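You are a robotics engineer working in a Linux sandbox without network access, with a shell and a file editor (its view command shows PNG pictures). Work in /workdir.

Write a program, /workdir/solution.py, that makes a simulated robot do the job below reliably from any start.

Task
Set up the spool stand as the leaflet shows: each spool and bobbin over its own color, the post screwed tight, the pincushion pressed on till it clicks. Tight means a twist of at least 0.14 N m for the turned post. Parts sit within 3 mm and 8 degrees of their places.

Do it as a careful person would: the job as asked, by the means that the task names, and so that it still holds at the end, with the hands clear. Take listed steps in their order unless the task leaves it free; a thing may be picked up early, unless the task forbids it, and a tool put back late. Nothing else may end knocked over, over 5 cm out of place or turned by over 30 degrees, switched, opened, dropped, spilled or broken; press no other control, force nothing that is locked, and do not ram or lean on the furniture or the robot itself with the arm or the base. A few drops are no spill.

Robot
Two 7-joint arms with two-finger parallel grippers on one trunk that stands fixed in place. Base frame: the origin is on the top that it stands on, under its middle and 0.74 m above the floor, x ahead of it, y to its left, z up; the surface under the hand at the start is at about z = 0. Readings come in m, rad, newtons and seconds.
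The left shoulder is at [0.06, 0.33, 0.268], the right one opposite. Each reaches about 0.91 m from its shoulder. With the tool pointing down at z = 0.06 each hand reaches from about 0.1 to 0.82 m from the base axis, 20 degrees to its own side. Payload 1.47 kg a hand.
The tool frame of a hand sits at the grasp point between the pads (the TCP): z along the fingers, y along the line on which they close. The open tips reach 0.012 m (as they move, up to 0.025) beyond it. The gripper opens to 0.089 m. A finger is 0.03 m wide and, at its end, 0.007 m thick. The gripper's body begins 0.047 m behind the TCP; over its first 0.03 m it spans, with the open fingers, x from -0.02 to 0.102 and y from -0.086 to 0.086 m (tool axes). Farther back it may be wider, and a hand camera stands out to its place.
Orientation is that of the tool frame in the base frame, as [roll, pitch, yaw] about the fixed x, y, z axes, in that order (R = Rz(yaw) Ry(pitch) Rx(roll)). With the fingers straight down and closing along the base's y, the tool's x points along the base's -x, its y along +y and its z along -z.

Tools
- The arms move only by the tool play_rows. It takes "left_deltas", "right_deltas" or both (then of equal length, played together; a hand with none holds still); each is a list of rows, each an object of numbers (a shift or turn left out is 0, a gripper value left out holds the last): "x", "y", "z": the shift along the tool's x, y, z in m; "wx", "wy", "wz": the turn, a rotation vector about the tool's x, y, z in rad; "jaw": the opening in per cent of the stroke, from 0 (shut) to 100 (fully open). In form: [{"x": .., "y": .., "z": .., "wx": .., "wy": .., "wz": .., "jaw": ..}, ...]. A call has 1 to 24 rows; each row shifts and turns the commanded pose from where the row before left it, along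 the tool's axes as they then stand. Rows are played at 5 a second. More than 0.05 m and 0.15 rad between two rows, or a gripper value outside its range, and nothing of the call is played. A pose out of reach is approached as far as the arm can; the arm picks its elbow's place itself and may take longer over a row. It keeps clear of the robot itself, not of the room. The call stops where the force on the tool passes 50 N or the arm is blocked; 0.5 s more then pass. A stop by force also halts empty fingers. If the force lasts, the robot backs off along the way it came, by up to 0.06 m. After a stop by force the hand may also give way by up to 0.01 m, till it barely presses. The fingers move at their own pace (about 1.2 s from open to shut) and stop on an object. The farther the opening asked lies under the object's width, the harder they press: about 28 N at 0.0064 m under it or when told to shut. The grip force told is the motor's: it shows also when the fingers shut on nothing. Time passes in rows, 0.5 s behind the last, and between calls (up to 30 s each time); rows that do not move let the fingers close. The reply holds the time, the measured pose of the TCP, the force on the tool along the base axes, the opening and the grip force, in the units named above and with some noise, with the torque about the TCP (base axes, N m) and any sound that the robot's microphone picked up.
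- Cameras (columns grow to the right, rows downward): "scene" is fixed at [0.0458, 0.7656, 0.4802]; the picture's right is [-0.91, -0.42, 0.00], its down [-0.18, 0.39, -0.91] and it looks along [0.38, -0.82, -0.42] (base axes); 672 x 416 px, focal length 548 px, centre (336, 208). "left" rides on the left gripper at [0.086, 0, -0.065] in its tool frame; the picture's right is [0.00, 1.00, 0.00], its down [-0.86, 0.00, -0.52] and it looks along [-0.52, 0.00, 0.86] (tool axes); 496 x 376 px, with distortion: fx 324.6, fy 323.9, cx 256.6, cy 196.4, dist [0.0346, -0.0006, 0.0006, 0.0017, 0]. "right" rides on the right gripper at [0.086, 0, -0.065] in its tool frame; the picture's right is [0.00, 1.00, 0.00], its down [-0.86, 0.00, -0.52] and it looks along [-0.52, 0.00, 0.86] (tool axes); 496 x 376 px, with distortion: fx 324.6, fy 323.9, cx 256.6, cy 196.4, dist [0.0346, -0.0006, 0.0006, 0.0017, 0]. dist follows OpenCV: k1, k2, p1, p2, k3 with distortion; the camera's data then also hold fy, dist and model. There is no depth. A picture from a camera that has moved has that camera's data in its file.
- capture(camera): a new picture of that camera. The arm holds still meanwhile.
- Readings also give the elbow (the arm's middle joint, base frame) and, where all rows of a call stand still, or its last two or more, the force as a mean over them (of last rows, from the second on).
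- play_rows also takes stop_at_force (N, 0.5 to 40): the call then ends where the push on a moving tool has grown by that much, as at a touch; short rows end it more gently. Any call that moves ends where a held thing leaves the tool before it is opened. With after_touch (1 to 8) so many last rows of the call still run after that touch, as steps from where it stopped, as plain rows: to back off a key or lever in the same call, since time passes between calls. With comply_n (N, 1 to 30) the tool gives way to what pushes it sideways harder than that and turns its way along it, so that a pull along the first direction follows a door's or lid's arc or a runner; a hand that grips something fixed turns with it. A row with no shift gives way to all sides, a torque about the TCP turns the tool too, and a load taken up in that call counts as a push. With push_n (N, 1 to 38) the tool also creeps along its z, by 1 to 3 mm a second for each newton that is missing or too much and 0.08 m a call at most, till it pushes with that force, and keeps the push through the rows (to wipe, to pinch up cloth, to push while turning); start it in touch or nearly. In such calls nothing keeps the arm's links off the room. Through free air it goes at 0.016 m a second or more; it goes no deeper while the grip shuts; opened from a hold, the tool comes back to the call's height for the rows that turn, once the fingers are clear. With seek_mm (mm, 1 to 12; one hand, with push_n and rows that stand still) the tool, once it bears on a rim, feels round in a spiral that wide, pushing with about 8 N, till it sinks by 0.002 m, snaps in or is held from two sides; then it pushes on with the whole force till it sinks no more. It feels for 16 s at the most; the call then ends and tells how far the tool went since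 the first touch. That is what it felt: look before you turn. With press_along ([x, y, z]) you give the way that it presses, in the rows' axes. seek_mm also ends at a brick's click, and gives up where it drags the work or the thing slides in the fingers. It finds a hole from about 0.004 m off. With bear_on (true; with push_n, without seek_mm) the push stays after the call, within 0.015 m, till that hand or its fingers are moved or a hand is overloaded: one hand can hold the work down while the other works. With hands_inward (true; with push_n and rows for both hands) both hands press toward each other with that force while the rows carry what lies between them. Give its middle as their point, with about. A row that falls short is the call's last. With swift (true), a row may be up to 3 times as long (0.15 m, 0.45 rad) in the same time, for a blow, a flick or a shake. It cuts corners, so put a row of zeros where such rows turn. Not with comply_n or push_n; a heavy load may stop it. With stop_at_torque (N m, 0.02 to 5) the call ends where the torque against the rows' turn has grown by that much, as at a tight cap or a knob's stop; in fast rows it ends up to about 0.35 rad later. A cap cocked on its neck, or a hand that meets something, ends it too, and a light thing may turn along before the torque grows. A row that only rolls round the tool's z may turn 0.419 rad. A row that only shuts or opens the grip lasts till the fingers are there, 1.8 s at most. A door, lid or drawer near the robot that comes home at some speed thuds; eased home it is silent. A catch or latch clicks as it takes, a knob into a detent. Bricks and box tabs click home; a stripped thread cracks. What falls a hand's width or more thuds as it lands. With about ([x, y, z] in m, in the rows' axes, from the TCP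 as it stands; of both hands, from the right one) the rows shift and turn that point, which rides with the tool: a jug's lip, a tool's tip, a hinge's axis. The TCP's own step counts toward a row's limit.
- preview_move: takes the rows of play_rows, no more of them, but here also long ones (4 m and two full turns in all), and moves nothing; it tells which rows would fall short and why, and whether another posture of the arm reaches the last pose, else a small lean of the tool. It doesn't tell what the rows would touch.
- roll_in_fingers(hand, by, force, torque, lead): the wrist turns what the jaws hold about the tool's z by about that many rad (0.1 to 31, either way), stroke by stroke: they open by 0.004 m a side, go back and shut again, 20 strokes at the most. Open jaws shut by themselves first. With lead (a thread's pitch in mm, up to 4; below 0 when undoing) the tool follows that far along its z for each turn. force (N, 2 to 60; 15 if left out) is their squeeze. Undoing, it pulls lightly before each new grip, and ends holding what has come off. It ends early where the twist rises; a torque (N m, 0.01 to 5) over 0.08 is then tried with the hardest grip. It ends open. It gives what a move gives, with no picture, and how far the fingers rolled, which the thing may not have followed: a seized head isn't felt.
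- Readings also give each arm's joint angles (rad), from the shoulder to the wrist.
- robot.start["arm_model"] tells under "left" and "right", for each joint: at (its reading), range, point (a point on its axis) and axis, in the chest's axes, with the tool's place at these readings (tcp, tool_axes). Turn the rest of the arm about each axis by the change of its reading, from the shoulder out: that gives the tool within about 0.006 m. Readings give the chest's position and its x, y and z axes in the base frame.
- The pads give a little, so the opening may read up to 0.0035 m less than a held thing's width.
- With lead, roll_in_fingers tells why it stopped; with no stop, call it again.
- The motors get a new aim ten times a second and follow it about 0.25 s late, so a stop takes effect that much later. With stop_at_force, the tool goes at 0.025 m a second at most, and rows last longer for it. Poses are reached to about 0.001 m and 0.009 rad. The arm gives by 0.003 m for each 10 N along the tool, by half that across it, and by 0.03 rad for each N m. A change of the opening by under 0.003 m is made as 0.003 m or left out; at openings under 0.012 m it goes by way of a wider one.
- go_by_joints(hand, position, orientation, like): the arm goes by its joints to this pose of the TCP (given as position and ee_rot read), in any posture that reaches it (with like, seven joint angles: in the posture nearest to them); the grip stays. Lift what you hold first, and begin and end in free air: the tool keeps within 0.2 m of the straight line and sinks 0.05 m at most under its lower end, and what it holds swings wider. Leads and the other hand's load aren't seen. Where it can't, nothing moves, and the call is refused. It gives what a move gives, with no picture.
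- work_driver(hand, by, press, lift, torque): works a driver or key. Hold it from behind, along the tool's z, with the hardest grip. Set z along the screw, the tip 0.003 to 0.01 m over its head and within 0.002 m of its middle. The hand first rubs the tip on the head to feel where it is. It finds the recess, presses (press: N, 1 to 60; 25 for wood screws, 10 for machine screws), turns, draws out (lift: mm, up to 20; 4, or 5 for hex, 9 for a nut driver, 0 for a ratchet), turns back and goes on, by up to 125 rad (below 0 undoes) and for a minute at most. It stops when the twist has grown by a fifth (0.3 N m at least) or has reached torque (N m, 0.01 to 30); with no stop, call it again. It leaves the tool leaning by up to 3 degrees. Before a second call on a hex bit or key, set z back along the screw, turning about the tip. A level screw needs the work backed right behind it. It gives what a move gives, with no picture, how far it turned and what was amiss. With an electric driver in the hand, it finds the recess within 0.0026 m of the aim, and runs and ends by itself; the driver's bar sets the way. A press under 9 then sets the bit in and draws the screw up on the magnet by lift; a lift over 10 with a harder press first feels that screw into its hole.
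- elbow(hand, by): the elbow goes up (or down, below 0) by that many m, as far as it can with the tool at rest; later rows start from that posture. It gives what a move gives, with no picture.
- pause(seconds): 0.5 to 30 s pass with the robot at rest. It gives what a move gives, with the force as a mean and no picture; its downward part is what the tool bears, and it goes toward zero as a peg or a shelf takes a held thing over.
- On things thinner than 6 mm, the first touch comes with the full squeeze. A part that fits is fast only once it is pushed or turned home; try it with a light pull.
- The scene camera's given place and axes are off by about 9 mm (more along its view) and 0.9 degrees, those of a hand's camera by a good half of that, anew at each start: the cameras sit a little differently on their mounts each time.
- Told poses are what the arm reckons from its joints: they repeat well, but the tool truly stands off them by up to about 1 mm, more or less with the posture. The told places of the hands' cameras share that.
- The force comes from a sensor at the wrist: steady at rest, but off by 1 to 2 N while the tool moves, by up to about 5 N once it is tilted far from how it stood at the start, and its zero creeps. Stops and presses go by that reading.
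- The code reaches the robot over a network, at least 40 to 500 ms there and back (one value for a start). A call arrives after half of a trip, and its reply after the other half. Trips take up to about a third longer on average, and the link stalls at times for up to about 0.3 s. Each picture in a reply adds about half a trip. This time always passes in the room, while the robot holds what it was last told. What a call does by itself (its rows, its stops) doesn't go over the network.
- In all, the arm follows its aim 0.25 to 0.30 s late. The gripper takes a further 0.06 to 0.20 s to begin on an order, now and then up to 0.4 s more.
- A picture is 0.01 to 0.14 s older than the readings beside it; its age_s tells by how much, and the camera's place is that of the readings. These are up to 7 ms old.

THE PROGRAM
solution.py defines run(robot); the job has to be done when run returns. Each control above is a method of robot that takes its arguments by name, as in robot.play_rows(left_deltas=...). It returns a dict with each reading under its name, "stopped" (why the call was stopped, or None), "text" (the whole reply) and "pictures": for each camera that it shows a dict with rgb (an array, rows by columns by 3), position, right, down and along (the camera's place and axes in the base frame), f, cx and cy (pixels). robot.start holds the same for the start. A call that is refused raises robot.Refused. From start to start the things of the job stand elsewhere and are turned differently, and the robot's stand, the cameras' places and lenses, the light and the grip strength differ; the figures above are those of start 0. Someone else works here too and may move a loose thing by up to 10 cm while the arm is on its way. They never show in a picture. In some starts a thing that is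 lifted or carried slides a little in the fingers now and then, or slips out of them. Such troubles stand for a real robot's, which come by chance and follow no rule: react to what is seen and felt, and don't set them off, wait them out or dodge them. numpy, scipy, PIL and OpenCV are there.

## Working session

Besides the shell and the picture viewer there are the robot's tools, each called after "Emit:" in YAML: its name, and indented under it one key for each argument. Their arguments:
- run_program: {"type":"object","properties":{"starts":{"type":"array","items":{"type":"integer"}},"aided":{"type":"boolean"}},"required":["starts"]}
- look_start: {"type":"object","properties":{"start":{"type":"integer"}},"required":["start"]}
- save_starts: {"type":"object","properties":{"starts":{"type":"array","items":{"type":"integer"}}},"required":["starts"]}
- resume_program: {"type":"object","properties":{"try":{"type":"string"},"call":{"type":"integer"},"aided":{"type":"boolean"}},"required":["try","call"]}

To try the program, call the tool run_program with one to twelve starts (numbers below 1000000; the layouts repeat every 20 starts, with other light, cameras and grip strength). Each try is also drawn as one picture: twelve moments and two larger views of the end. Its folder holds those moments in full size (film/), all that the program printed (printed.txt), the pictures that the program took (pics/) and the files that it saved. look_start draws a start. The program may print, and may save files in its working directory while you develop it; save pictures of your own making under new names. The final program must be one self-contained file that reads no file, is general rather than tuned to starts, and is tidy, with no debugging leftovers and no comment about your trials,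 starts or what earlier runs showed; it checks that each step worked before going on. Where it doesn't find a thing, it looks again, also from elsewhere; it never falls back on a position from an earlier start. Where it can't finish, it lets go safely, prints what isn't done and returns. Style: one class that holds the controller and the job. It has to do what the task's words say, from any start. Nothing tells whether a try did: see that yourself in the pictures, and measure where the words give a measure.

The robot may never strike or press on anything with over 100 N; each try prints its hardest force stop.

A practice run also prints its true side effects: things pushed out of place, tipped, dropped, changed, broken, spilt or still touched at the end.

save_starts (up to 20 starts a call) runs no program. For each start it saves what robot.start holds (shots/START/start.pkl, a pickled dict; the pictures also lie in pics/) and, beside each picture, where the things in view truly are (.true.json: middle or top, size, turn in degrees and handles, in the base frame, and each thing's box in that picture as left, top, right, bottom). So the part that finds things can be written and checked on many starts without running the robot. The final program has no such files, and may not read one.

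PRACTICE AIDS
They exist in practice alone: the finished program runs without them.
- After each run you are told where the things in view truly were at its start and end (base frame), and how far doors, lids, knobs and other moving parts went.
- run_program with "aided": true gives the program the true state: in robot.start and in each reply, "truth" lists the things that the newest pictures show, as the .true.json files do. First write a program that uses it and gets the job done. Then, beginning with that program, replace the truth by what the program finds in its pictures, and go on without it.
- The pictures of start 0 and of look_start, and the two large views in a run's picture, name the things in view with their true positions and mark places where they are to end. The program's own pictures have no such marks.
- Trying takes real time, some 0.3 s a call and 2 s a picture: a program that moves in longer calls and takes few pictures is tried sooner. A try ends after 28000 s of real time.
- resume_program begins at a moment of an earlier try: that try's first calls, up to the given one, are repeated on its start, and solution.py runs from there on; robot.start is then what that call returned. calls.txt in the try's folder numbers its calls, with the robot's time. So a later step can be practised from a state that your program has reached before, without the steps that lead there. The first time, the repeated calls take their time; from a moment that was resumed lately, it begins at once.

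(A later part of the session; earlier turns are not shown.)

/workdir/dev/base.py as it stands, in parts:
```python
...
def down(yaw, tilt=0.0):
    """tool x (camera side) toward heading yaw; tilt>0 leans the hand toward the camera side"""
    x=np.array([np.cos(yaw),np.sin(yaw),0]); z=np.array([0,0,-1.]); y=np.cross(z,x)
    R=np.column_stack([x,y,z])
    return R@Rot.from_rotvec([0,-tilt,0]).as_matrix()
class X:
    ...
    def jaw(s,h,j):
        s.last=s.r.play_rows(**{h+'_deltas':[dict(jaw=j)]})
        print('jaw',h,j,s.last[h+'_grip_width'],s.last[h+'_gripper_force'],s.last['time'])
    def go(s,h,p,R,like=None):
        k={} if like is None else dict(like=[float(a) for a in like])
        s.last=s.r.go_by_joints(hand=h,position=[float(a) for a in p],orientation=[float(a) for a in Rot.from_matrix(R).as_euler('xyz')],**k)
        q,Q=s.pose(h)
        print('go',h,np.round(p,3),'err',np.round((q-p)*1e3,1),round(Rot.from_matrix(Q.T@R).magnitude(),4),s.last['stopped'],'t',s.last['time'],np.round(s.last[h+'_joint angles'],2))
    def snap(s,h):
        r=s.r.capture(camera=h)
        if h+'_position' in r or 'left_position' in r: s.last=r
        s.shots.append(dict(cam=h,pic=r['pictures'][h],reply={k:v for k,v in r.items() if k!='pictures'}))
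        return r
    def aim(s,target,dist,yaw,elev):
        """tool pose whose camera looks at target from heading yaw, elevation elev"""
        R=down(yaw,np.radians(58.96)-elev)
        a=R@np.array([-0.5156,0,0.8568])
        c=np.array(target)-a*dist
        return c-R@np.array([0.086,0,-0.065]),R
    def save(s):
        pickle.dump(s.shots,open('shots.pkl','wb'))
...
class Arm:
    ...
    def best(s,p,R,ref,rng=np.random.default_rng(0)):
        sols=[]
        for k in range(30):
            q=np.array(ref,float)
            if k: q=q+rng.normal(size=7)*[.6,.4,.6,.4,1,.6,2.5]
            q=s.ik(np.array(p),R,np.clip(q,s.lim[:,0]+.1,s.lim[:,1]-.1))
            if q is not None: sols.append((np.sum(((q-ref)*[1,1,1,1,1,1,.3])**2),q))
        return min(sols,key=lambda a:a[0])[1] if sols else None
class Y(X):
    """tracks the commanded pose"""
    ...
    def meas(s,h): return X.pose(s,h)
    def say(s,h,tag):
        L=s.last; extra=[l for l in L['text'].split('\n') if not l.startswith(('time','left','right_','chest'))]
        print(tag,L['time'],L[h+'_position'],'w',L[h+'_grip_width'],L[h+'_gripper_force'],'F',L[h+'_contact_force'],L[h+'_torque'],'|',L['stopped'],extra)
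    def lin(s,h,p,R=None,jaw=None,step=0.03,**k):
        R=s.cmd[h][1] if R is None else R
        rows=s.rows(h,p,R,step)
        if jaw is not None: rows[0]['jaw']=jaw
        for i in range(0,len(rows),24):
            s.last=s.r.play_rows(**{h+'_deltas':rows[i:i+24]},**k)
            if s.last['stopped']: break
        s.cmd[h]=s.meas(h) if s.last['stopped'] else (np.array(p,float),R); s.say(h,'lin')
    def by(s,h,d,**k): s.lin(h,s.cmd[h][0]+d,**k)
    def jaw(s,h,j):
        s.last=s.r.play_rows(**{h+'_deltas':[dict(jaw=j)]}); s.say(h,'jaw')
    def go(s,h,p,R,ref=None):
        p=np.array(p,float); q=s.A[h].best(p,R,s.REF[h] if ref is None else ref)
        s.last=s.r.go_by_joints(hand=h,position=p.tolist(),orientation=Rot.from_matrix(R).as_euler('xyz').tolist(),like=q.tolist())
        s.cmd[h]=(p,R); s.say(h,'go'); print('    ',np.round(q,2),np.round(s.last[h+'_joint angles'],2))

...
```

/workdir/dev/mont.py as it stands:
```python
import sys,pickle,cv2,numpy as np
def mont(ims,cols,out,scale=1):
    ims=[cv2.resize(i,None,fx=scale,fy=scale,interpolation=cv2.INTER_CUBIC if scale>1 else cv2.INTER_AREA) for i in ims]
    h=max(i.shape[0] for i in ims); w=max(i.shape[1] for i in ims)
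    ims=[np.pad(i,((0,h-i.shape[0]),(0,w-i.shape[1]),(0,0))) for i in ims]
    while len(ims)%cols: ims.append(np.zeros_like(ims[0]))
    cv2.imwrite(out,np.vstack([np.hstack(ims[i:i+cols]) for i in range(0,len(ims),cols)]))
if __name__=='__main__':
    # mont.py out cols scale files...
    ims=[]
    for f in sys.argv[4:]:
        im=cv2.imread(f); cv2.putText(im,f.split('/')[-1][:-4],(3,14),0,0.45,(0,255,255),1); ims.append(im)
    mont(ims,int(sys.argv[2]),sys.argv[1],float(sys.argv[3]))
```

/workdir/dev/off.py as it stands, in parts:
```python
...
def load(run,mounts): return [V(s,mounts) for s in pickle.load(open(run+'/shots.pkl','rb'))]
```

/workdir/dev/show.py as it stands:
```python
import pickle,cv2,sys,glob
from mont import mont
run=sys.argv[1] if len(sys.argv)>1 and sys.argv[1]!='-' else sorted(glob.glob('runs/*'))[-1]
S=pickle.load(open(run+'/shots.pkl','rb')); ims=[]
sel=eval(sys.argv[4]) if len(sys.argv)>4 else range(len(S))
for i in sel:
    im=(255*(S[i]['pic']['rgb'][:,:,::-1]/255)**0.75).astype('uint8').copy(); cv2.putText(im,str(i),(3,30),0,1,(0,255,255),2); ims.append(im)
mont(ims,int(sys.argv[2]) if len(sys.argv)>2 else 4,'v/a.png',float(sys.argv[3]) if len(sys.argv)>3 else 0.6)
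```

Emit:
resume_program:
  try: "runs/006_start0"
  call: 42

```text
start 0: the program ran to its end; ended at 214 s after 47 calls; force stops 0; side effects: none; picture: runs/007_start0/film.png
truly, at the start (base frame, m): spool stand base middle [0.361, -0.016, 0.041], turned -109.0 degrees; red quilting spool middle [0.215, 0.131, 0.015], turned 87.0 degrees; red bobbin middle [0.416, 0.281, 0.011], turned -82.0 degrees; yellow quilting spool middle [0.335, 0.244, 0.029], turned 100.0 degrees; yellow bobbin middle [0.256, 0.289, 0.014], turned 84.0 degrees; blue quilting spool middle [0.44, 0.216, 0.015], turned 95.0 degrees; blue bobbin middle [0.244, 0.199, 0.011], turned 105.0 degrees; turned post middle [0.374, -0.225, 0.02], turned 114.0 degrees; tomato pincushion middle [0.288, -0.229, 0.032], turned -105.0 degrees; spool stand leaflet middle [0.602, 0.014, 0.133], turned -96.0 degrees; quilting thread board middle [0.33, 0.21, 0.004], turned -90.0 degrees; pincushion board middle [0.32, -0.218, 0.004], turned -84.0 degrees
truly, at the end (base frame, m): spool stand base middle [0.361, -0.016, 0.041], turned -109.0 degrees; red quilting spool middle [0.215, 0.131, 0.015], turned 87.0 degrees; red bobbin middle [0.416, 0.281, 0.011], turned -82.0 degrees; yellow quilting spool middle [0.335, 0.244, 0.029], turned 100.0 degrees; yellow bobbin middle [0.256, 0.289, 0.014], turned 84.0 degrees; blue quilting spool middle [0.44, 0.216, 0.015], turned 95.0 degrees; blue bobbin middle [0.244, 0.199, 0.011], turned 105.0 degrees; turned post middle [0.361, -0.016, 0.068], turned 171.0 degrees; tomato pincushion middle [0.279, -0.228, 0.032], turned -105.0 degrees; pincushion board middle [0.32, -0.218, 0.004], turned -84.0 degrees; spool stand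 leaflet middle [0.602, 0.014, 0.133], turned -96.0 degrees; quilting thread board middle [0.33, 0.21, 0.004], turned -90.0 degrees
0.3, -0.4] [-0.1, -0.06, 0.14] 27.9 None []
0.03 0.527 [0.3611, -0.0161, 0.1103] [-0.2, 0.3, -0.3] [-0.09, -0.04, 0.17] 27.8 None []
0.03 0.496 [0.3611, -0.0161, 0.1103] [-0.2, 0.3, -0.1] [-0.09, -0.05, 0.17] 28.1 None []
0.03 0.466 [0.3611, -0.0161, 0.1103] [-0.2, 0.1, -0.4] [-0.06, -0.03, 0.17] 27.3 None []
0.03 0.438 [0.3611, -0.0161, 0.1103] [0.0, 0.2, -0.4] [-0.08, -0.01, 0.2] 28.0 None []
0.03 0.408 [0.3611, -0.0162, 0.1103] [-0.4, -0.1, -0.6] [-0.04, -0.06, 0.23] 28.0 None []
0.03 0.381 [0.3611, -0.0162, 0.1103] [-0.5, 0.0, -0.8] [-0.05, -0.09, 0.24] 27.7 None []
0.03 0.353 [0.3611, -0.0162, 0.1103] [-0.3, 0.3, -0.4] [-0.08, -0.05, 0.21] 27.4 None []
0.03 0.32 [0.3611, -0.0162, 0.1103] [-0.1, 0.0, -0.2] [-0.05, -0.01, 0.22] 28.0 None []
0.03 0.286 [0.3611, -0.0162, 0.1103] [-0.1, 0.3, -0.6] [-0.09, 0.0, 0.19] 28.5 None []
0.03 0.26 [0.3612, -0.0162, 0.1103] [0.2, 0.4, -0.7] [-0.11, 0.0, 0.27] 27.5 None []
0.03 0.23 [0.3613, -0.0162, 0.1102] [0.1, 0.1, -0.7] [-0.06, -0.03, 0.26] 27.7 None []
0.03 0.199 [0.3613, -0.0162, 0.1102] [0.1, -0.1, -1.0] [-0.03, -0.02, 0.29] 28.1 None []
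0.03 0.171 [0.3613, -0.0162, 0.1102] [0.1, 0.1, -0.7] [-0.07, 0.0, 0.22] 27.3 None []
0.03 0.138 [0.3613, -0.0162, 0.1102] [0.1, 0.3, -0.3] [-0.09, -0.01, 0.22] 28.5 None []
0.03 0.108 [0.3614, -0.0162, 0.1102] [0.1, 0.2, -0.4] [-0.07, 0.0, 0.17] 28.3 None []
0.03 0.08 [0.3614, -0.0162, 0.1102] [0.1, 0.2, -0.5] [-0.08, 0.0, 0.21] 28.4 None []
0.03 0.052 [0.3614, -0.0162, 0.1102] [0.2, -0.2, -0.5] [-0.02, 0.01, 0.27] 27.3 None []
0.03 0.023 [0.3614, -0.0162, 0.1102] [0.2, 0.1, -0.4] [-0.08, -0.02, 0.34] 27.7 None []
0.03 -0.009 [0.3615, -0.0162, 0.1102] [0.1, 0.0, -0.9] [-0.06, -0.01, 0.36] 27.6 None []
0.03 -0.033 [0.3615, -0.0162, 0.1102] [0.0, 0.0, -0.7] [-0.08, -0.03, 0.35] 28.3 None []
0.03 -0.068 [0.3615, -0.0163, 0.1102] [0.1, 0.0, -0.6] [-0.07, -0.03, 0.38] 28.1 None []
0.03 -0.094 [0.3615, -0.0163, 0.1102] [-0.3, 0.1, -0.5] [-0.11, -0.05, 0.32] 27.9 None []
0.03 -0.131 [0.3615, -0.0163, 0.1101] [0.1, 0.0, -0.5] [-0.07, -0.01, 0.3] 27.8 None []
0.03 -0.159 [0.3615, -0.0163, 0.1101] [-0.1, 0.1, -0.6] [-0.06, -0.02, 0.27] 27.6 None []
0.03 -0.187 [0.3615, -0.0163, 0.1101] [0.1, 0.1, -0.8] [-0.09, 0.01, 0.26] 28.3 None []
0.03 -0.218 [0.3615, -0.0163, 0.1101] [-0.1, 0.0, -0.4] [-0.07, -0.02, 0.23] 28.3 None []
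jaw 214.3 [0.3615, -0.0163, 0.1101] w 0.0491 0.1 F [-0.1, 0.4, -0.6] [-0.06, -0.02, 0.0] | None ["right joints allow a turn about the tool's z of: [1.92, -4.014]"]
```

```bash
cd /workdir; head -16 $(ls -d runs/* | tail -1)/printed.txt | cut -c1-120
```

```text
jaw 150.7 [0.3611, -0.0162, 0.1103] w 0.0256 27.8 F [-0.2, 0.1, -0.3] [-0.03, -0.03, 0.0] | None ["right joints allow a 
-0.02 0.403 [0.3611, -0.0162, 0.1103] [-0.3, 0.2, -0.6] [-0.01, -0.01, -0.24] 27.6 None []
-0.02 0.424 [0.3611, -0.0162, 0.1103] [-0.5, 0.0, -0.4] [0.02, -0.07, -0.2] 28.3 None []
-0.02 0.445 [0.3611, -0.0162, 0.1103] [-0.6, 0.0, -0.2] [0.02, -0.07, -0.2] 28.0 None []
-0.02 0.466 [0.3611, -0.0162, 0.1103] [-0.4, 0.3, -0.5] [-0.04, -0.04, -0.17] 28.2 None []
-0.02 0.485 [0.3611, -0.0162, 0.1103] [-0.5, 0.2, -0.6] [-0.01, -0.05, -0.17] 27.9 None []
-0.02 0.506 [0.3611, -0.0162, 0.1103] [-0.4, 0.1, -0.5] [-0.01, -0.04, -0.15] 27.8 None []
-0.02 0.528 [0.3611, -0.0162, 0.1103] [-0.3, 0.4, -0.5] [-0.05, -0.03, -0.14] 28.5 None []
-0.02 0.548 [0.3611, -0.0161, 0.1103] [-0.5, 0.2, -0.7] [-0.02, -0.06, -0.15] 28.2 None []
-0.02 0.569 [0.3611, -0.0161, 0.1103] [-0.4, 0.2, -0.7] [-0.01, -0.06, -0.13] 28.3 None []
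-0.02 0.59 [0.3611, -0.0161, 0.1103] [-0.2, 0.2, -0.5] [-0.03, -0.04, -0.11] 27.6 None []
-0.02 0.609 [0.3611, -0.0161, 0.1103] [-0.6, 0.6, -0.6] [-0.08, -0.09, -0.12] 27.8 None []
-0.02 0.63 [0.3611, -0.0161, 0.1103] [-0.5, 0.5, -0.6] [-0.05, -0.06, -0.1] 28.2 None []
-0.02 0.649 [0.3611, -0.0161, 0.1103] [-0.5, 0.5, -0.5] [-0.07, -0.06, -0.09] 28.0 None []
-0.02 0.67 [0.3611, -0.0161, 0.1103] [-0.6, 0.5, -0.7] [-0.08, -0.06, -0.09] 27.7 None []
0.03 0.644 [0.3611, -0.0161, 0.1103] [-0.4, 0.2, -0.7] [-0.05, -0.06, 0.1] 27.9 None []
```

```bash
cd /workdir
tail -2 runs/007_start0/calls.txt; cat > dev/e7.py <<'EOF'
def run(robot):
    x=Y(robot); D=np.radians; h='right'; Z=np.array([0,0,1.])
    x.by(h,Z*0.12); x.lin(h,[0.33,-0.3,0.25])
    h='left'; pin=np.array([0.3264,-0.0471,0])
    R=down(D(-139)); ref=np.array([1,-.3,0,2.3,0,1.1,-2.5])
    for src,zt,zf,j,off in (([0.335,0.244,0],0.0565,0.0675,55,[0,0,0]),([0.256,0.289,0],0.035,0.088,45,[0.003,0,0])):
        src=np.array(src)
        x.go(h,src+Z*(zt+0.06),down(np.pi),ref); x.jaw(h,j); x.snap(h)
        x.lin(h,src+Z*zt,step=0.005,stop_at_force=5); x.jaw(h,0); x.snap(h)
        x.by(h,Z*0.15); x.go(h,pin+Z*0.22,R,ref)
        x.lin(h,pin+off+Z*(zf+(0.072 if zt>0.05 else 0.03))); x.snap(h)
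        x.lin(h,pin+off+Z*(zf-0.003),step=0.002,stop_at_force=3); x.snap(h)
        if x.cmd[h][0][2]>zf+0.01:
            x.last=robot.play_rows(left_deltas=[{}]*3,push_n=5,seek_mm=5); x.say(h,'seek'); x.cmd[h]=x.meas(h); x.snap(h)
        x.jaw(h,j); x.by(h,Z*0.12); x.snap(h)
    x.lin(h,[0.33,0.3,0.25])
    h='right'; src=np.array([0.279,-0.228,0]); B=np.array([0.3611,-0.0165,0]); R=down(D(140)); ref=np.array([.5,-.3,0,2.3,0,1.1,-2.])
    x.go(h,src+Z*0.11,R,ref); x.jaw(h,85); x.snap(h); x.lin(h,src+Z*0.0465,step=0.005,stop_at_force=5); x.jaw(h,0); x.snap(h)
    x.by(h,Z*0.15); x.lin(h,B+Z*0.20); x.lin(h,B+Z*0.165); x.snap(h)
    x.lin(h,B+Z*0.14,step=0.001,stop_at_force=3); x.snap(h)
    for i in range(14):
        x.last=robot.play_rows(right_deltas=[dict(z=0.001),{},{}]); x.say(h,'press')
        if x.last['right_contact_force'][2]>25: break
    x.cmd[h]=x.meas(h)
    x.jaw(h,85); x.by(h,Z*0.08); x.snap(h)
    x.save()
EOF
sed -i "s/'right_','chest'/'right','chest','stopped in'/; s/L\['stopped'\],extra/str(L['stopped'])[:70],extra/" dev/base.py
cat dev/base.py dev/e7.py > solution.py
```

```text
88 214.3 s play_rows
89 214.4 s capture
```

Emit:
resume_program:
  try: "runs/006_start0"
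  call: 42

```text
start 0: the program ran to its end; ended at 248 s after 65 calls; force stops 0; side effects: none; picture: runs/008_start0/film.png
truly, at the start (base frame, m): spool stand base middle [0.361, -0.016, 0.041], turned -109.0 degrees; red quilting spool middle [0.215, 0.131, 0.015], turned 87.0 degrees; red bobbin middle [0.416, 0.281, 0.011], turned -82.0 degrees; yellow quilting spool middle [0.335, 0.244, 0.029], turned 100.0 degrees; yellow bobbin middle [0.256, 0.289, 0.014], turned 84.0 degrees; blue quilting spool middle [0.44, 0.216, 0.015], turned 95.0 degrees; blue bobbin middle [0.244, 0.199, 0.011], turned 105.0 degrees; turned post middle [0.374, -0.225, 0.02], turned 114.0 degrees; tomato pincushion middle [0.288, -0.229, 0.032], turned -105.0 degrees; spool stand leaflet middle [0.602, 0.014, 0.133], turned -96.0 degrees; quilting thread board middle [0.33, 0.21, 0.004], turned -90.0 degrees; pincushion board middle [0.32, -0.218, 0.004], turned -84.0 degrees
truly, at the end (base frame, m): spool stand base middle [0.361, -0.016, 0.041], turned -109.0 degrees; red quilting spool middle [0.215, 0.131, 0.015], turned 87.0 degrees; red bobbin middle [0.416, 0.281, 0.011], turned -82.0 degrees; yellow quilting spool middle [0.327, -0.047, 0.04], turned 141.0 degrees; yellow bobbin middle [0.327, -0.046, 0.067], turned 125.0 degrees; blue quilting spool middle [0.44, 0.216, 0.015], turned 95.0 degrees; blue bobbin middle [0.244, 0.199, 0.011], turned 105.0 degrees; turned post middle [0.361, -0.016, 0.068], turned 178.0 degrees; tomato pincushion middle [0.361, -0.016, 0.131], turned -105.0 degrees; quilting thread board middle [0.33, 0.21, 0.004], turned -90.0 degrees; spool stand leaflet middle [0.602, 0.014, 0.133], turned -96.0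 degrees; pincushion board middle [0.32, -0.218, 0.004], turned -84.0 degrees
04, 0.01] | None []
     [ 0.46 -0.66 -0.03  2.98 -0.02  0.83 -1.99] [ 0.44 -0.66 -0.01  2.98 -0.01  0.83 -2.  ]
jaw 212.5 [0.2788, -0.228, 0.1098] w 0.0751 0.1 F [0.3, 0.5, -0.8] [-0.07, 0.05, 0.01] | None []
lin 215.8 [0.2792, -0.228, 0.046] w 0.0751 0.1 F [0.0, 0.1, -0.5] [-0.04, 0.0, 0.0] | None []
jaw 218.0 [0.2792, -0.228, 0.0462] w 0.0508 27.7 F [-0.1, 0.1, -0.2] [-0.04, 0.0, -0.01] | None []
lin 219.9 [0.2783, -0.2284, 0.1963] w 0.0508 27.0 F [0.3, 0.3, -0.9] [-0.05, 0.03, 0.0] | None []
lin 222.1 [0.3613, -0.0166, 0.1995] w 0.0508 27.3 F [0.2, 0.1, -1.2] [-0.03, 0.02, 0.01] | None []
lin 223.1 [0.3608, -0.0173, 0.1645] w 0.0512 27.6 F [0.2, 0.5, -0.7] [-0.08, 0.02, 0.0] | None []
lin 227.9 [0.3612, -0.0166, 0.1457] w 0.0508 27.1 F [0.0, 0.2, -0.2] [-0.04, 0.0, 0.01] | stopped in row 21 (right hand): the force on the tool changed by as mu []
press 229.2 [0.3613, -0.0164, 0.1457] w 0.0512 27.4 F [-0.1, -0.1, 2.0] [-0.03, 0.01, 0.01] | None []
press 230.5 [0.3615, -0.0162, 0.1456] w 0.0512 27.5 F [-0.8, -0.6, 3.8] [-0.07, 0.03, 0.01] | None []
press 231.8 [0.3614, -0.0165, 0.1456] w 0.0508 26.9 F [-0.6, 0.5, 5.3] [-0.03, 0.03, 0.01] | None []
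press 233.0 [0.3614, -0.0163, 0.1456] w 0.0512 26.9 F [-0.9, -0.9, 7.0] [-0.09, 0.02, 0.01] | None []
press 234.2 [0.3615, -0.0163, 0.1455] w 0.0512 27.5 F [-1.9, -0.5, 9.2] [-0.07, 0.05, 0.01] | None []
press 235.4 [0.3615, -0.0159, 0.1454] w 0.0512 27.4 F [-2.5, -2.5, 11.2] [-0.15, 0.09, 0.01] | None []
press 236.6 [0.3616, -0.0159, 0.1454] w 0.0508 27.6 F [-3.7, -2.2, 13.5] [-0.13, 0.11, 0.01] | None []
press 237.8 [0.3616, -0.0159, 0.1453] w 0.0508 27.1 F [-4.7, -2.9, 15.3] [-0.16, 0.12, 0.01] | None []
press 239.0 [0.3616, -0.0158, 0.1453] w 0.0512 27.1 F [-5.3, -3.5, 17.6] [-0.17, 0.14, 0.01] | None []
press 240.2 [0.3617, -0.0158, 0.1452] w 0.0508 27.4 F [-6.3, -4.5, 19.2] [-0.21, 0.18, 0.01] | None []
press 241.4 [0.3612, -0.0161, 0.1443] w 0.0512 27.4 F [-6.2, -4.4, 18.2] [-0.2, 0.18, 0.0] | None ['heard: snap']
press 242.7 [0.3612, -0.0161, 0.1443] w 0.0508 28.2 F [-6.8, -5.2, 21.6] [-0.26, 0.25, 0.0] | None []
press 243.9 [0.3612, -0.0161, 0.1443] w 0.0508 27.4 F [-7.5, -6.0, 23.2] [-0.28, 0.28, 0.0] | None []
press 245.1 [0.3613, -0.016, 0.1443] w 0.0508 27.6 F [-8.6, -7.0, 25.7] [-0.31, 0.3, 0.01] | None []
jaw 247.1 [0.3611, -0.0162, 0.1443] w 0.0751 0.0 F [0.0, 0.2, -0.5] [-0.03, 0.01, 0.01] | None []
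lin 248.3 [0.3613, -0.0177, 0.2117] w 0.0751 0.1 F [0.1, 0.3, -1.0] [-0.05, 0.02, 0.0] | None []
```

```bash
cd /workdir; grep -v '^    ' $(ls -d runs/* | tail -1)/printed.txt | head -38 | cut -c1-260; python3 dev/show.py - 5 0.6
```

```text
lin 151.0 [0.3615, -0.0161, 0.2309] w 0.038 0.0 F [-0.7, 0.0, -0.1] [0.0, -0.11, 0.01] | None []
lin 153.8 [0.3292, -0.2994, 0.2512] w 0.038 0.1 F [-0.2, 0.5, -0.4] [-0.08, -0.02, 0.0] | None []
go 155.7 [0.3356, 0.2441, 0.1167] w 0.0888 0.1 F [0.3, -0.2, 0.0] [0.02, 0.03, 0.0] | None []
jaw 157.3 [0.3354, 0.2443, 0.1164] w 0.0488 0.0 F [0.1, -0.3, 0.1] [0.04, 0.01, 0.0] | None []
lin 160.4 [0.3349, 0.2438, 0.0561] w 0.0488 0.0 F [0.2, -0.4, 0.0] [0.06, 0.02, 0.0] | None []
jaw 161.8 [0.3349, 0.2437, 0.0561] w 0.03 28.0 F [0.0, -0.4, 0.0] [0.06, 0.0, 0.0] | None []
lin 163.5 [0.3344, 0.244, 0.2064] w 0.03 28.2 F [0.1, -0.2, -0.2] [0.04, 0.03, -0.01] | None []
go 165.9 [0.3262, -0.0471, 0.2194] w 0.03 27.3 F [0.1, -0.4, -0.2] [0.05, 0.01, 0.0] | None []
lin 167.2 [0.3263, -0.0477, 0.1393] w 0.03 27.6 F [0.3, -0.4, -0.1] [0.06, 0.05, 0.01] | None []
lin 176.2 [0.3264, -0.0468, 0.0672] w 0.03 27.8 F [0.0, -0.3, 0.1] [0.07, 0.03, 0.0] | stopped in row 14 (left hand): the force on the tool changed by as muc []
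jaw 177.7 [0.3265, -0.0469, 0.0671] w 0.0488 0.1 F [0.2, -0.4, -0.2] [0.06, 0.03, 0.0] | None []
lin 179.1 [0.3258, -0.0472, 0.1867] w 0.0488 0.0 F [-0.1, -0.3, -0.4] [0.04, -0.02, 0.01] | None []
go 181.8 [0.2552, 0.289, 0.0953] w 0.0488 0.0 F [0.2, -0.4, -0.1] [0.06, 0.03, 0.0] | None []
jaw 182.8 [0.2557, 0.2889, 0.0951] w 0.04 0.0 F [0.2, -0.2, -0.2] [0.04, 0.02, 0.0] | None []
lin 185.9 [0.2556, 0.289, 0.0349] w 0.04 0.0 F [0.2, -0.4, 0.0] [0.07, 0.03, 0.01] | None []
jaw 187.6 [0.2556, 0.2891, 0.035] w 0.0204 27.4 F [0.1, -0.2, -0.1] [0.03, 0.01, 0.01] | None []
lin 189.3 [0.2555, 0.2891, 0.1848] w 0.0204 28.3 F [0.4, -0.3, -0.3] [0.04, 0.05, 0.01] | None []
go 191.7 [0.3263, -0.0476, 0.2201] w 0.0204 27.5 F [0.2, -0.2, -0.2] [0.02, 0.03, 0.0] | None []
lin 193.2 [0.3295, -0.047, 0.1181] w 0.0204 27.8 F [0.4, -0.6, -0.1] [0.09, 0.06, 0.0] | None []
lin 195.4 [0.3299, -0.0473, 0.1075] w 0.0204 27.9 F [0.4, -0.3, 0.2] [0.04, 0.05, 0.01] | stopped in row 8 (left hand): the force on the tool changed by as much []
seek 202.1 [0.3267, -0.0465, 0.0877] w 0.0204 27.6 F [0.1, -0.6, 0.7] [0.07, 0.02, 0.0] | stopped in row 3 (left hand): it sank and bears again, or is held from ['the left tool went since the first touch: [-0.0032, 0.0008, -0.0199]']
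jaw 203.4 [0.3267, -0.0465, 0.0876] w 0.0404 0.1 F [0.1, -0.5, 0.1] [0.08, 0.02, 0.0] | None []
lin 204.9 [0.3263, -0.0459, 0.2077] w 0.0404 0.1 F [0.0, -0.3, -0.4] [0.05, 0.01, 0.0] | None []
lin 208.2 [0.3294, 0.3004, 0.2491] w 0.0404 0.1 F [0.2, -0.6, -0.2] [0.09, 0.03, -0.01] | None []
go 211.1 [0.2787, -0.2279, 0.1098] w 0.038 0.2 F [0.3, 0.4, -0.7] [-0.06, 0.04, 0.01] | None []
jaw 212.5 [0.2788, -0.228, 0.1098] w 0.0751 0.1 F [0.3, 0.5, -0.8] [-0.07, 0.05, 0.01] | None []
lin 215.8 [0.2792, -0.228, 0.046] w 0.0751 0.1 F [0.0, 0.1, -0.5] [-0.04, 0.0, 0.0] | None []
jaw 218.0 [0.2792, -0.228, 0.0462] w 0.0508 27.7 F [-0.1, 0.1, -0.2] [-0.04, 0.0, -0.01] | None []
lin 219.9 [0.2783, -0.2284, 0.1963] w 0.0508 27.0 F [0.3, 0.3, -0.9] [-0.05, 0.03, 0.0] | None []
lin 222.1 [0.3613, -0.0166, 0.1995] w 0.0508 27.3 F [0.2, 0.1, -1.2] [-0.03, 0.02, 0.01] | None []
lin 223.1 [0.3608, -0.0173, 0.1645] w 0.0512 27.6 F [0.2, 0.5, -0.7] [-0.08, 0.02, 0.0] | None []
lin 227.9 [0.3612, -0.0166, 0.1457] w 0.0508 27.1 F [0.0, 0.2, -0.2] [-0.04, 0.0, 0.01] | stopped in row 21 (right hand): the force on the tool changed by as mu []
press 229.2 [0.3613, -0.0164, 0.1457] w 0.0512 27.4 F [-0.1, -0.1, 2.0] [-0.03, 0.01, 0.01] | None []
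press 230.5 [0.3615, -0.0162, 0.1456] w 0.0512 27.5 F [-0.8, -0.6, 3.8] [-0.07, 0.03, 0.01] | None []
press 231.8 [0.3614, -0.0165, 0.1456] w 0.0508 26.9 F [-0.6, 0.5, 5.3] [-0.03, 0.03, 0.01] | None []
press 233.0 [0.3614, -0.0163, 0.1456] w 0.0512 26.9 F [-0.9, -0.9, 7.0] [-0.09, 0.02, 0.01] | None []
press 234.2 [0.3615, -0.0163, 0.1455] w 0.0512 27.5 F [-1.9, -0.5, 9.2] [-0.07, 0.05, 0.01] | None []
press 235.4 [0.3615, -0.0159, 0.1454] w 0.0512 27.4 F [-2.5, -2.5, 11.2] [-0.15, 0.09, 0.01] | None []
```

View /workdir/v/a.png

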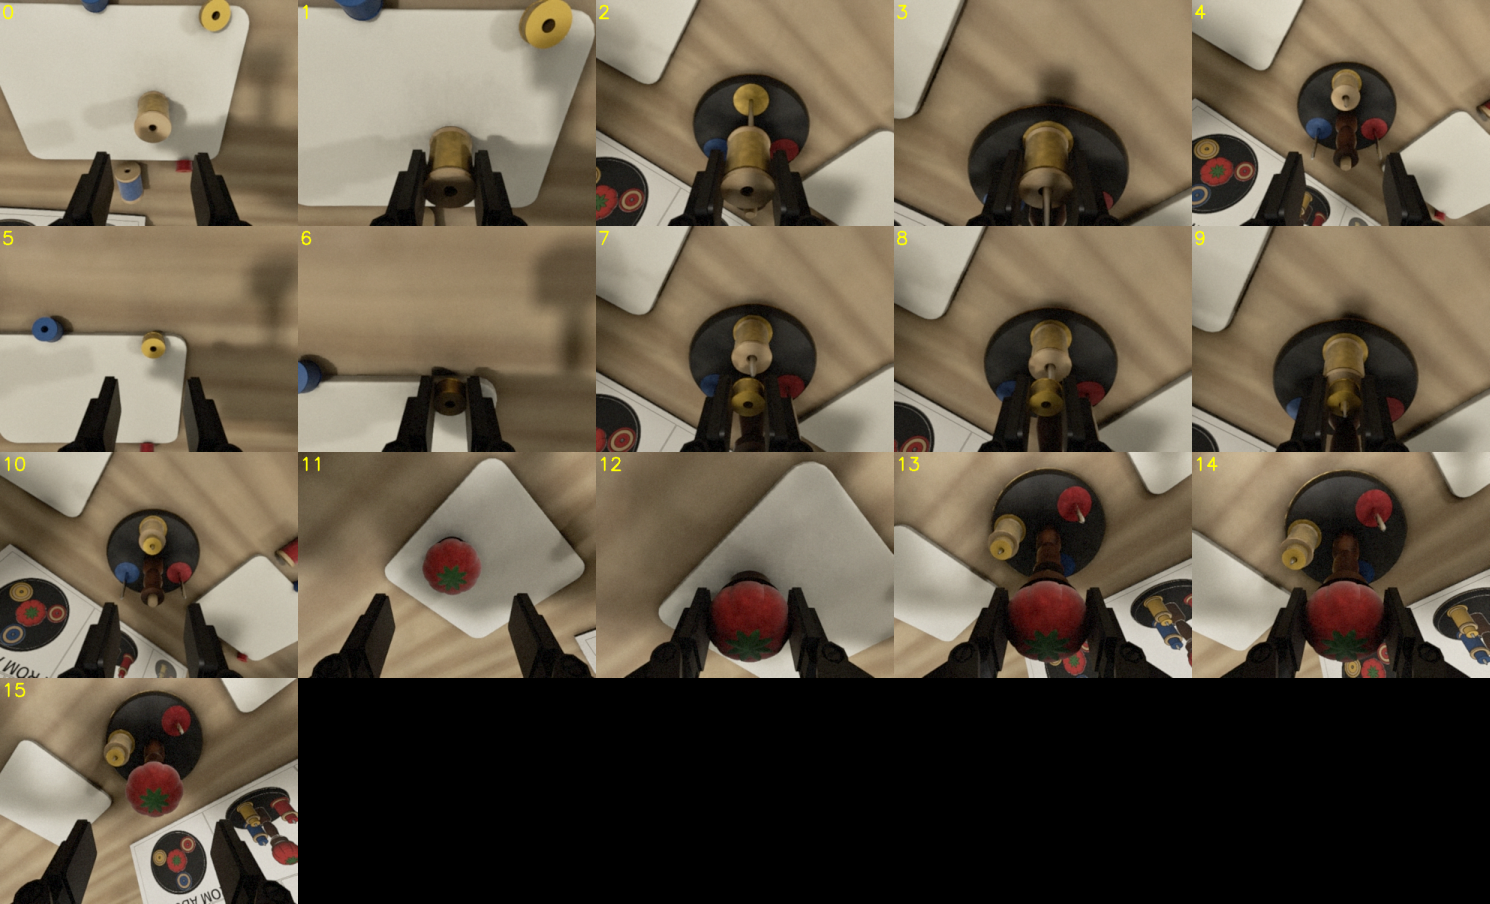

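```bash
cd /workdir
python3 - <<'EOF'
import pickle,numpy as np
def ray(s,u,v):
    p=pickle.load(open(f'shots/{s}/start.pkl','rb'))['pictures']['scene']
    d=p['along']+p['right']*(u-p['cx'])/p['f']+p['down']*(v-p['cy'])/p['f']; return p['position'],d
def onz(s,u,v,z):
    c,d=ray(s,u,v); return np.round(c+d*(z-c[2])/d[2],3)
def ony(s,u,v,y=0):
    c,d=ray(s,u,v); return np.round(c+d*(y-c[1])/d[1],3)
print('foot',onz(5,401,368,0),onz(12,586,300,0),onz(17,88,305,0))
for s,pts in ((5,[(360,262),(458,305),(490,315),(403,285),(470,0)]),(12,[(598,245),(650,250),(670,255),(664,50),(560,238)]),(7,[(552,235),(592,235),(612,240),(592,0)]),(1,[(248,320),(240,375),(96,412)]),(11,[(335,355),(360,400),(672,150)])):
    print(s,[ony(s,*p) for p in pts])
print(onz(1,248,320,0.09),onz(11,340,352,0.09))
EOF
cat > dev/e8.py <<'EOF'
def run(robot):
    x=Y(robot); D=np.radians; Z=np.array([0,0,1.]); x.say=lambda *a:None
    T={}
    def upd(r):
        t=r.get('truth',[])
        if isinstance(t,dict): t=t.get('things',[])
        for o in t: T[o['name']]=o
    upd(robot.start)
    def go(h,p,R):
        q0=np.array(x.last[h+'_joint angles']); ref=0.5*(q0+x.REF[h]); ref[6]=np.clip(q0[6],-2,2)
        q=x.A[h].best(np.array(p),R,ref)
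        if q is None: print('no ik',p); return False
        try:
            x.last=robot.go_by_joints(hand=h,position=list(map(float,p)),orientation=Rot.from_matrix(R).as_euler('xyz').tolist(),like=q.tolist()); x.cmd[h]=(np.array(p),R)
            if x.last['stopped']: print(x.last['stopped'])
            return True
        except robot.Refused as e: print('refused',np.round(p,2),np.round(q,2),e); return False
    def look(h,t,d,yaw,el,tag):
        if go(h,*x.aim(t,d,D(yaw),D(el))):
            upd(x.snap(h)); x.shots[-1].update(tag=tag,state={k:v for k,v in x.last.items() if k not in('pictures','truth')},truth={k:dict(v) for k,v in T.items()})
    PARK={'left':([0.28,0.52,0.32],down(D(215))),'right':([0.28,-0.55,0.32],down(D(125)))}
    go('left',*PARK['left'])
    for h,sg in (('right',-1),('left',1)):
        for t,yaw,el in (([0.31,sg*0.10,0],180,72),([0.46,sg*0.10,0.05],180,58),([0.31,sg*0.34,0],180+sg*35,75)):
            look(h,t,0.41,yaw,el,'survey')
        B=np.array(T['spool stand base']['centre']); B[2]=0.02
        for d,yaw,el in ((0.26,180,85),(0.24,165,45),(0.24,110,65),(0.26,45,80),(0.21,135,60)):
            look(h,B,d,yaw if h=='right' else 360-yaw,el,'cal')
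        for n in sorted(T):
            if ('spool' in n and 'stand' not in n or 'bobbin' in n) if h=='left' else ('post' in n or 'tomato' in n):
                c=np.array(T[n]['centre']); out=np.degrees(np.arctan2(c[1]-sg*0.33,c[0]-0.06))
                near=np.hypot(c[1]-sg*0.33,c[0]-0.06)<0.27
                for yaw,el,d in ((out-sg*(110 if near else 165),58,0.2),(out-sg*(30 if near else 80),66,0.2)):
                    look(h,c,d,yaw,el,n)
        go(h,*PARK[h])
    pickle.dump(dict(T=T,start={k:v for k,v in robot.start.items() if k!='pictures'}),open('meta.pkl','wb'))
    x.save()
EOF
cat dev/base.py dev/e8.py > solution.py
```

```text
foot [ 0.018 -0.012  0.   ] [-0.023 -0.006  0.   ] [-0.01   0.031  0.   ]
5 [array([0.083, 0.   , 0.117]), array([-0.074,  0.   ,  0.121]), array([-0.113,  0.   ,  0.127]), array([0.006, 0.   , 0.114]), array([-0.065,  0.   ,  0.405])]
12 [array([-0.023,  0.   ,  0.101]), array([-0.091,  0.   ,  0.112]), array([-0.116,  0.   ,  0.111]), array([-0.05 ,  0.   ,  0.389]), array([0.031, 0.   , 0.099])]
7 [array([-0.058,  0.   ,  0.103]), array([-0.118,  0.   ,  0.109]), array([-0.149,  0.   ,  0.104]), array([-0.077,  0.   ,  0.467])]
1 [array([0.048, 0.   , 0.234]), array([-0.016,  0.   ,  0.157]), array([-0.099,  0.   ,  0.589])]
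11 [array([0.079, 0.   , 0.041]), array([0.003, 0.   , 0.042]), array([-0.168,  0.   ,  0.696])]
[0.072 0.031 0.09 ] [0.06  0.002 0.09 ]
```

Emit:
run_program:
  starts: [24,28]
  aided: true

```text
start 24: the program ran to its end; ended at 108 s after 67 calls; force stops 0; side effects: none; picture: runs/009_start24/film.png
truly, at the start (base frame, m): spool stand base middle [0.353, -0.001, 0.041], turned -91.0 degrees; red quilting spool middle [0.341, 0.11, 0.029], turned -169.0 degrees; red bobbin middle [0.38, 0.179, 0.014], turned 81.0 degrees; yellow quilting spool middle [0.317, 0.218, 0.029], turned 96.0 degrees; yellow bobbin middle [0.393, 0.279, 0.014], turned 75.0 degrees; blue quilting spool middle [0.294, 0.355, 0.015], turned 176.0 degrees; blue bobbin middle [0.396, 0.134, 0.014], turned -159.0 degrees; turned post middle [0.342, -0.125, 0.019], turned -41.0 degrees; tomato pincushion middle [0.327, -0.361, 0.024], turned 18.0 degrees; spool stand leaflet middle [0.555, 0.049, 0.133], turned -85.0 degrees; quilting thread board middle [0.33, 0.21, 0.004], turned -90.0 degrees; pincushion board middle [0.33, -0.2, 0.004], turned -90.0 degrees
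truly, at the end (base frame, m): spool stand base middle [0.353, -0.001, 0.041], turned -91.0 degrees; red quilting spool middle [0.341, 0.11, 0.029], turned -169.0 degrees; red bobbin middle [0.38, 0.179, 0.014], turned 81.0 degrees; yellow quilting spool middle [0.317, 0.218, 0.029], turned 96.0 degrees; yellow bobbin middle [0.393, 0.279, 0.014], turned 75.0 degrees; blue quilting spool middle [0.294, 0.355, 0.015], turned 176.0 degrees; blue bobbin middle [0.396, 0.134, 0.014], turned -159.0 degrees; turned post middle [0.342, -0.125, 0.019], turned -41.0 degrees; tomato pincushion middle [0.327, -0.361, 0.024], turned 18.0 degrees; quilting thread board middle [0.33, 0.21, 0.004], turned -90.0 degrees

start 28: the program ran to its end; ended at 94 s after 66 calls; force stops 0; side effects: none; picture: runs/009_start28/film.png
truly, at the start (base frame, m): spool stand base middle [0.306, -0.094, 0.041], turned -86.0 degrees; red quilting spool middle [0.358, 0.025, 0.029], turned -23.0 degrees; red bobbin middle [0.258, 0.201, 0.014], turned -81.0 degrees; yellow quilting spool middle [0.258, 0.125, 0.029], turned -171.0 degrees; yellow bobbin middle [0.183, 0.15, 0.01], turned -90.0 degrees; blue quilting spool middle [0.267, 0.042, 0.029], turned -77.0 degrees; blue bobbin middle [0.201, 0.068, 0.014], turned 15.0 degrees; turned post middle [0.268, -0.361, 0.021], turned -120.0 degrees; tomato pincushion middle [0.371, -0.2, 0.023], turned -15.0 degrees; spool stand leaflet middle [0.524, -0.071, 0.133], turned -91.0 degrees; pincushion board middle [0.288, -0.315, 0.004], turned -78.0 degrees; quilting thread board middle [0.28, 0.11, 0.004], turned -90.0 degrees
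truly, at the end (base frame, m): spool stand base middle [0.306, -0.094, 0.041], turned -86.0 degrees; red quilting spool middle [0.358, 0.025, 0.029], turned -23.0 degrees; red bobbin middle [0.258, 0.201, 0.014], turned -81.0 degrees; yellow quilting spool middle [0.258, 0.125, 0.029], turned -171.0 degrees; yellow bobbin middle [0.183, 0.15, 0.01], turned -90.0 degrees; blue quilting spool middle [0.267, 0.042, 0.029], turned -77.0 degrees; blue bobbin middle [0.201, 0.068, 0.014], turned 15.0 degrees; turned post middle [0.268, -0.361, 0.021], turned -120.0 degrees; tomato pincushion middle [0.371, -0.2, 0.023], turned -15.0 degrees; pincushion board middle [0.288, -0.315, 0.004], turned -78.0 degrees
refused [0.18 0.15 0.12] [ 0.26 -1.18  0.79  3.05  0.88  1.21 -1.2 ] it found no way there; nothing moved
```

```bash
cd /workdir; python3 dev/show.py - 7 0.43
```

```text
(no output)
```

View /workdir/v/a.png

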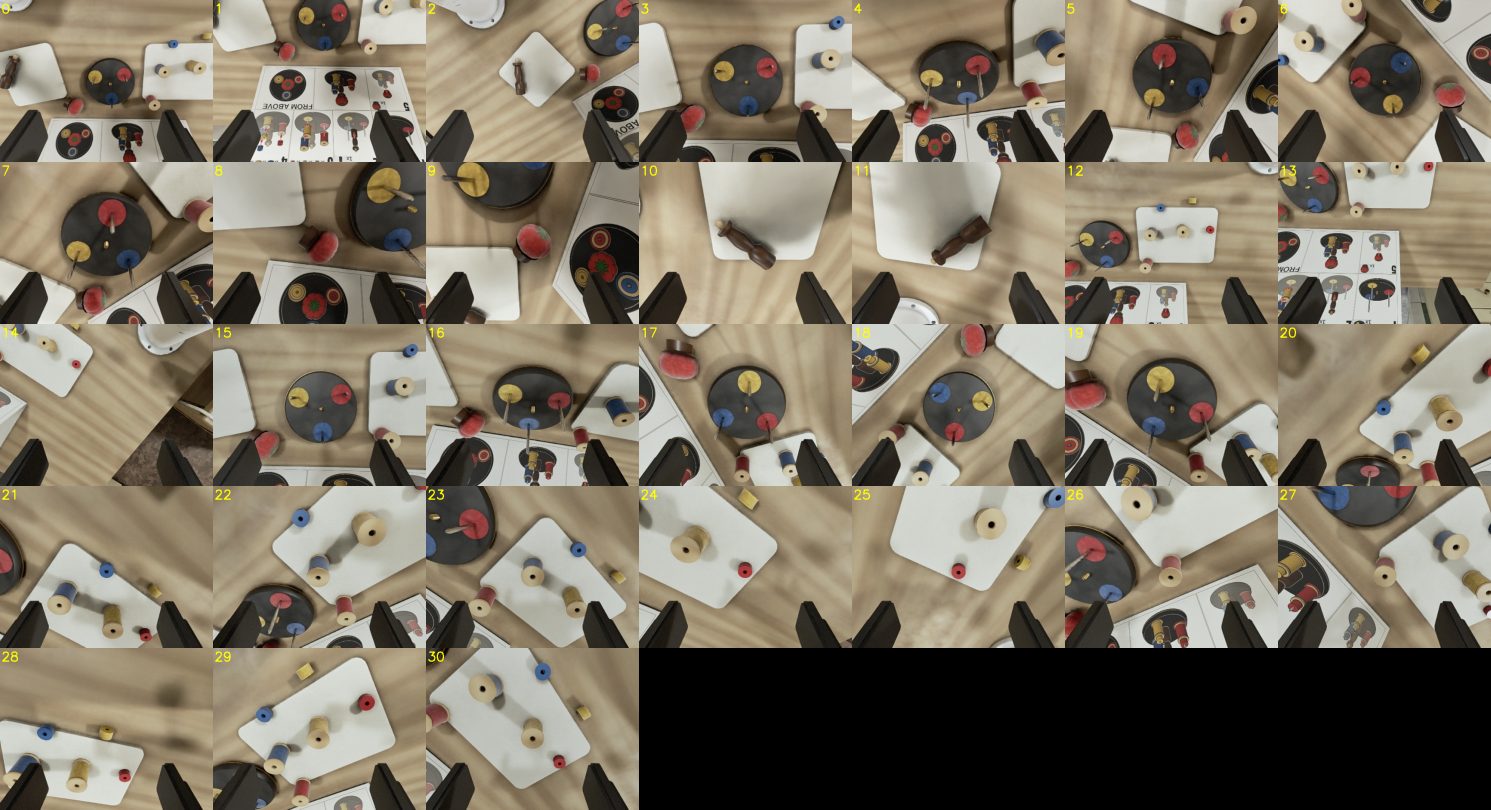

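```bash
cd /workdir; python3 - <<'EOF'
s=open('dev/e8.py').read()
s=s.replace("""(([0.31,sg*0.10,0],180,72),([0.46,sg*0.10,0.05],180,58),([0.31,sg*0.34,0],180+sg*35,75))""","""(([0.39,sg*0.14-0.03,0],180,56),([0.29,sg*0.33-0.03,0],180+sg*90,62),([0.28,sg*0.16-0.03,0],180-sg*90,60))""")
s=s.replace("((0.26,180,85),(0.24,165,45),(0.24,110,65),(0.26,45,80),(0.21,135,60))","((0.22,-60,62),(0.22,20,80),(0.2,90,55),(0.22,180,42),(0.2,160,85))")
open('dev/e8.py','w').write(s)
EOF
cat dev/base.py dev/e8.py > solution.py
```

```text
(no output)
```

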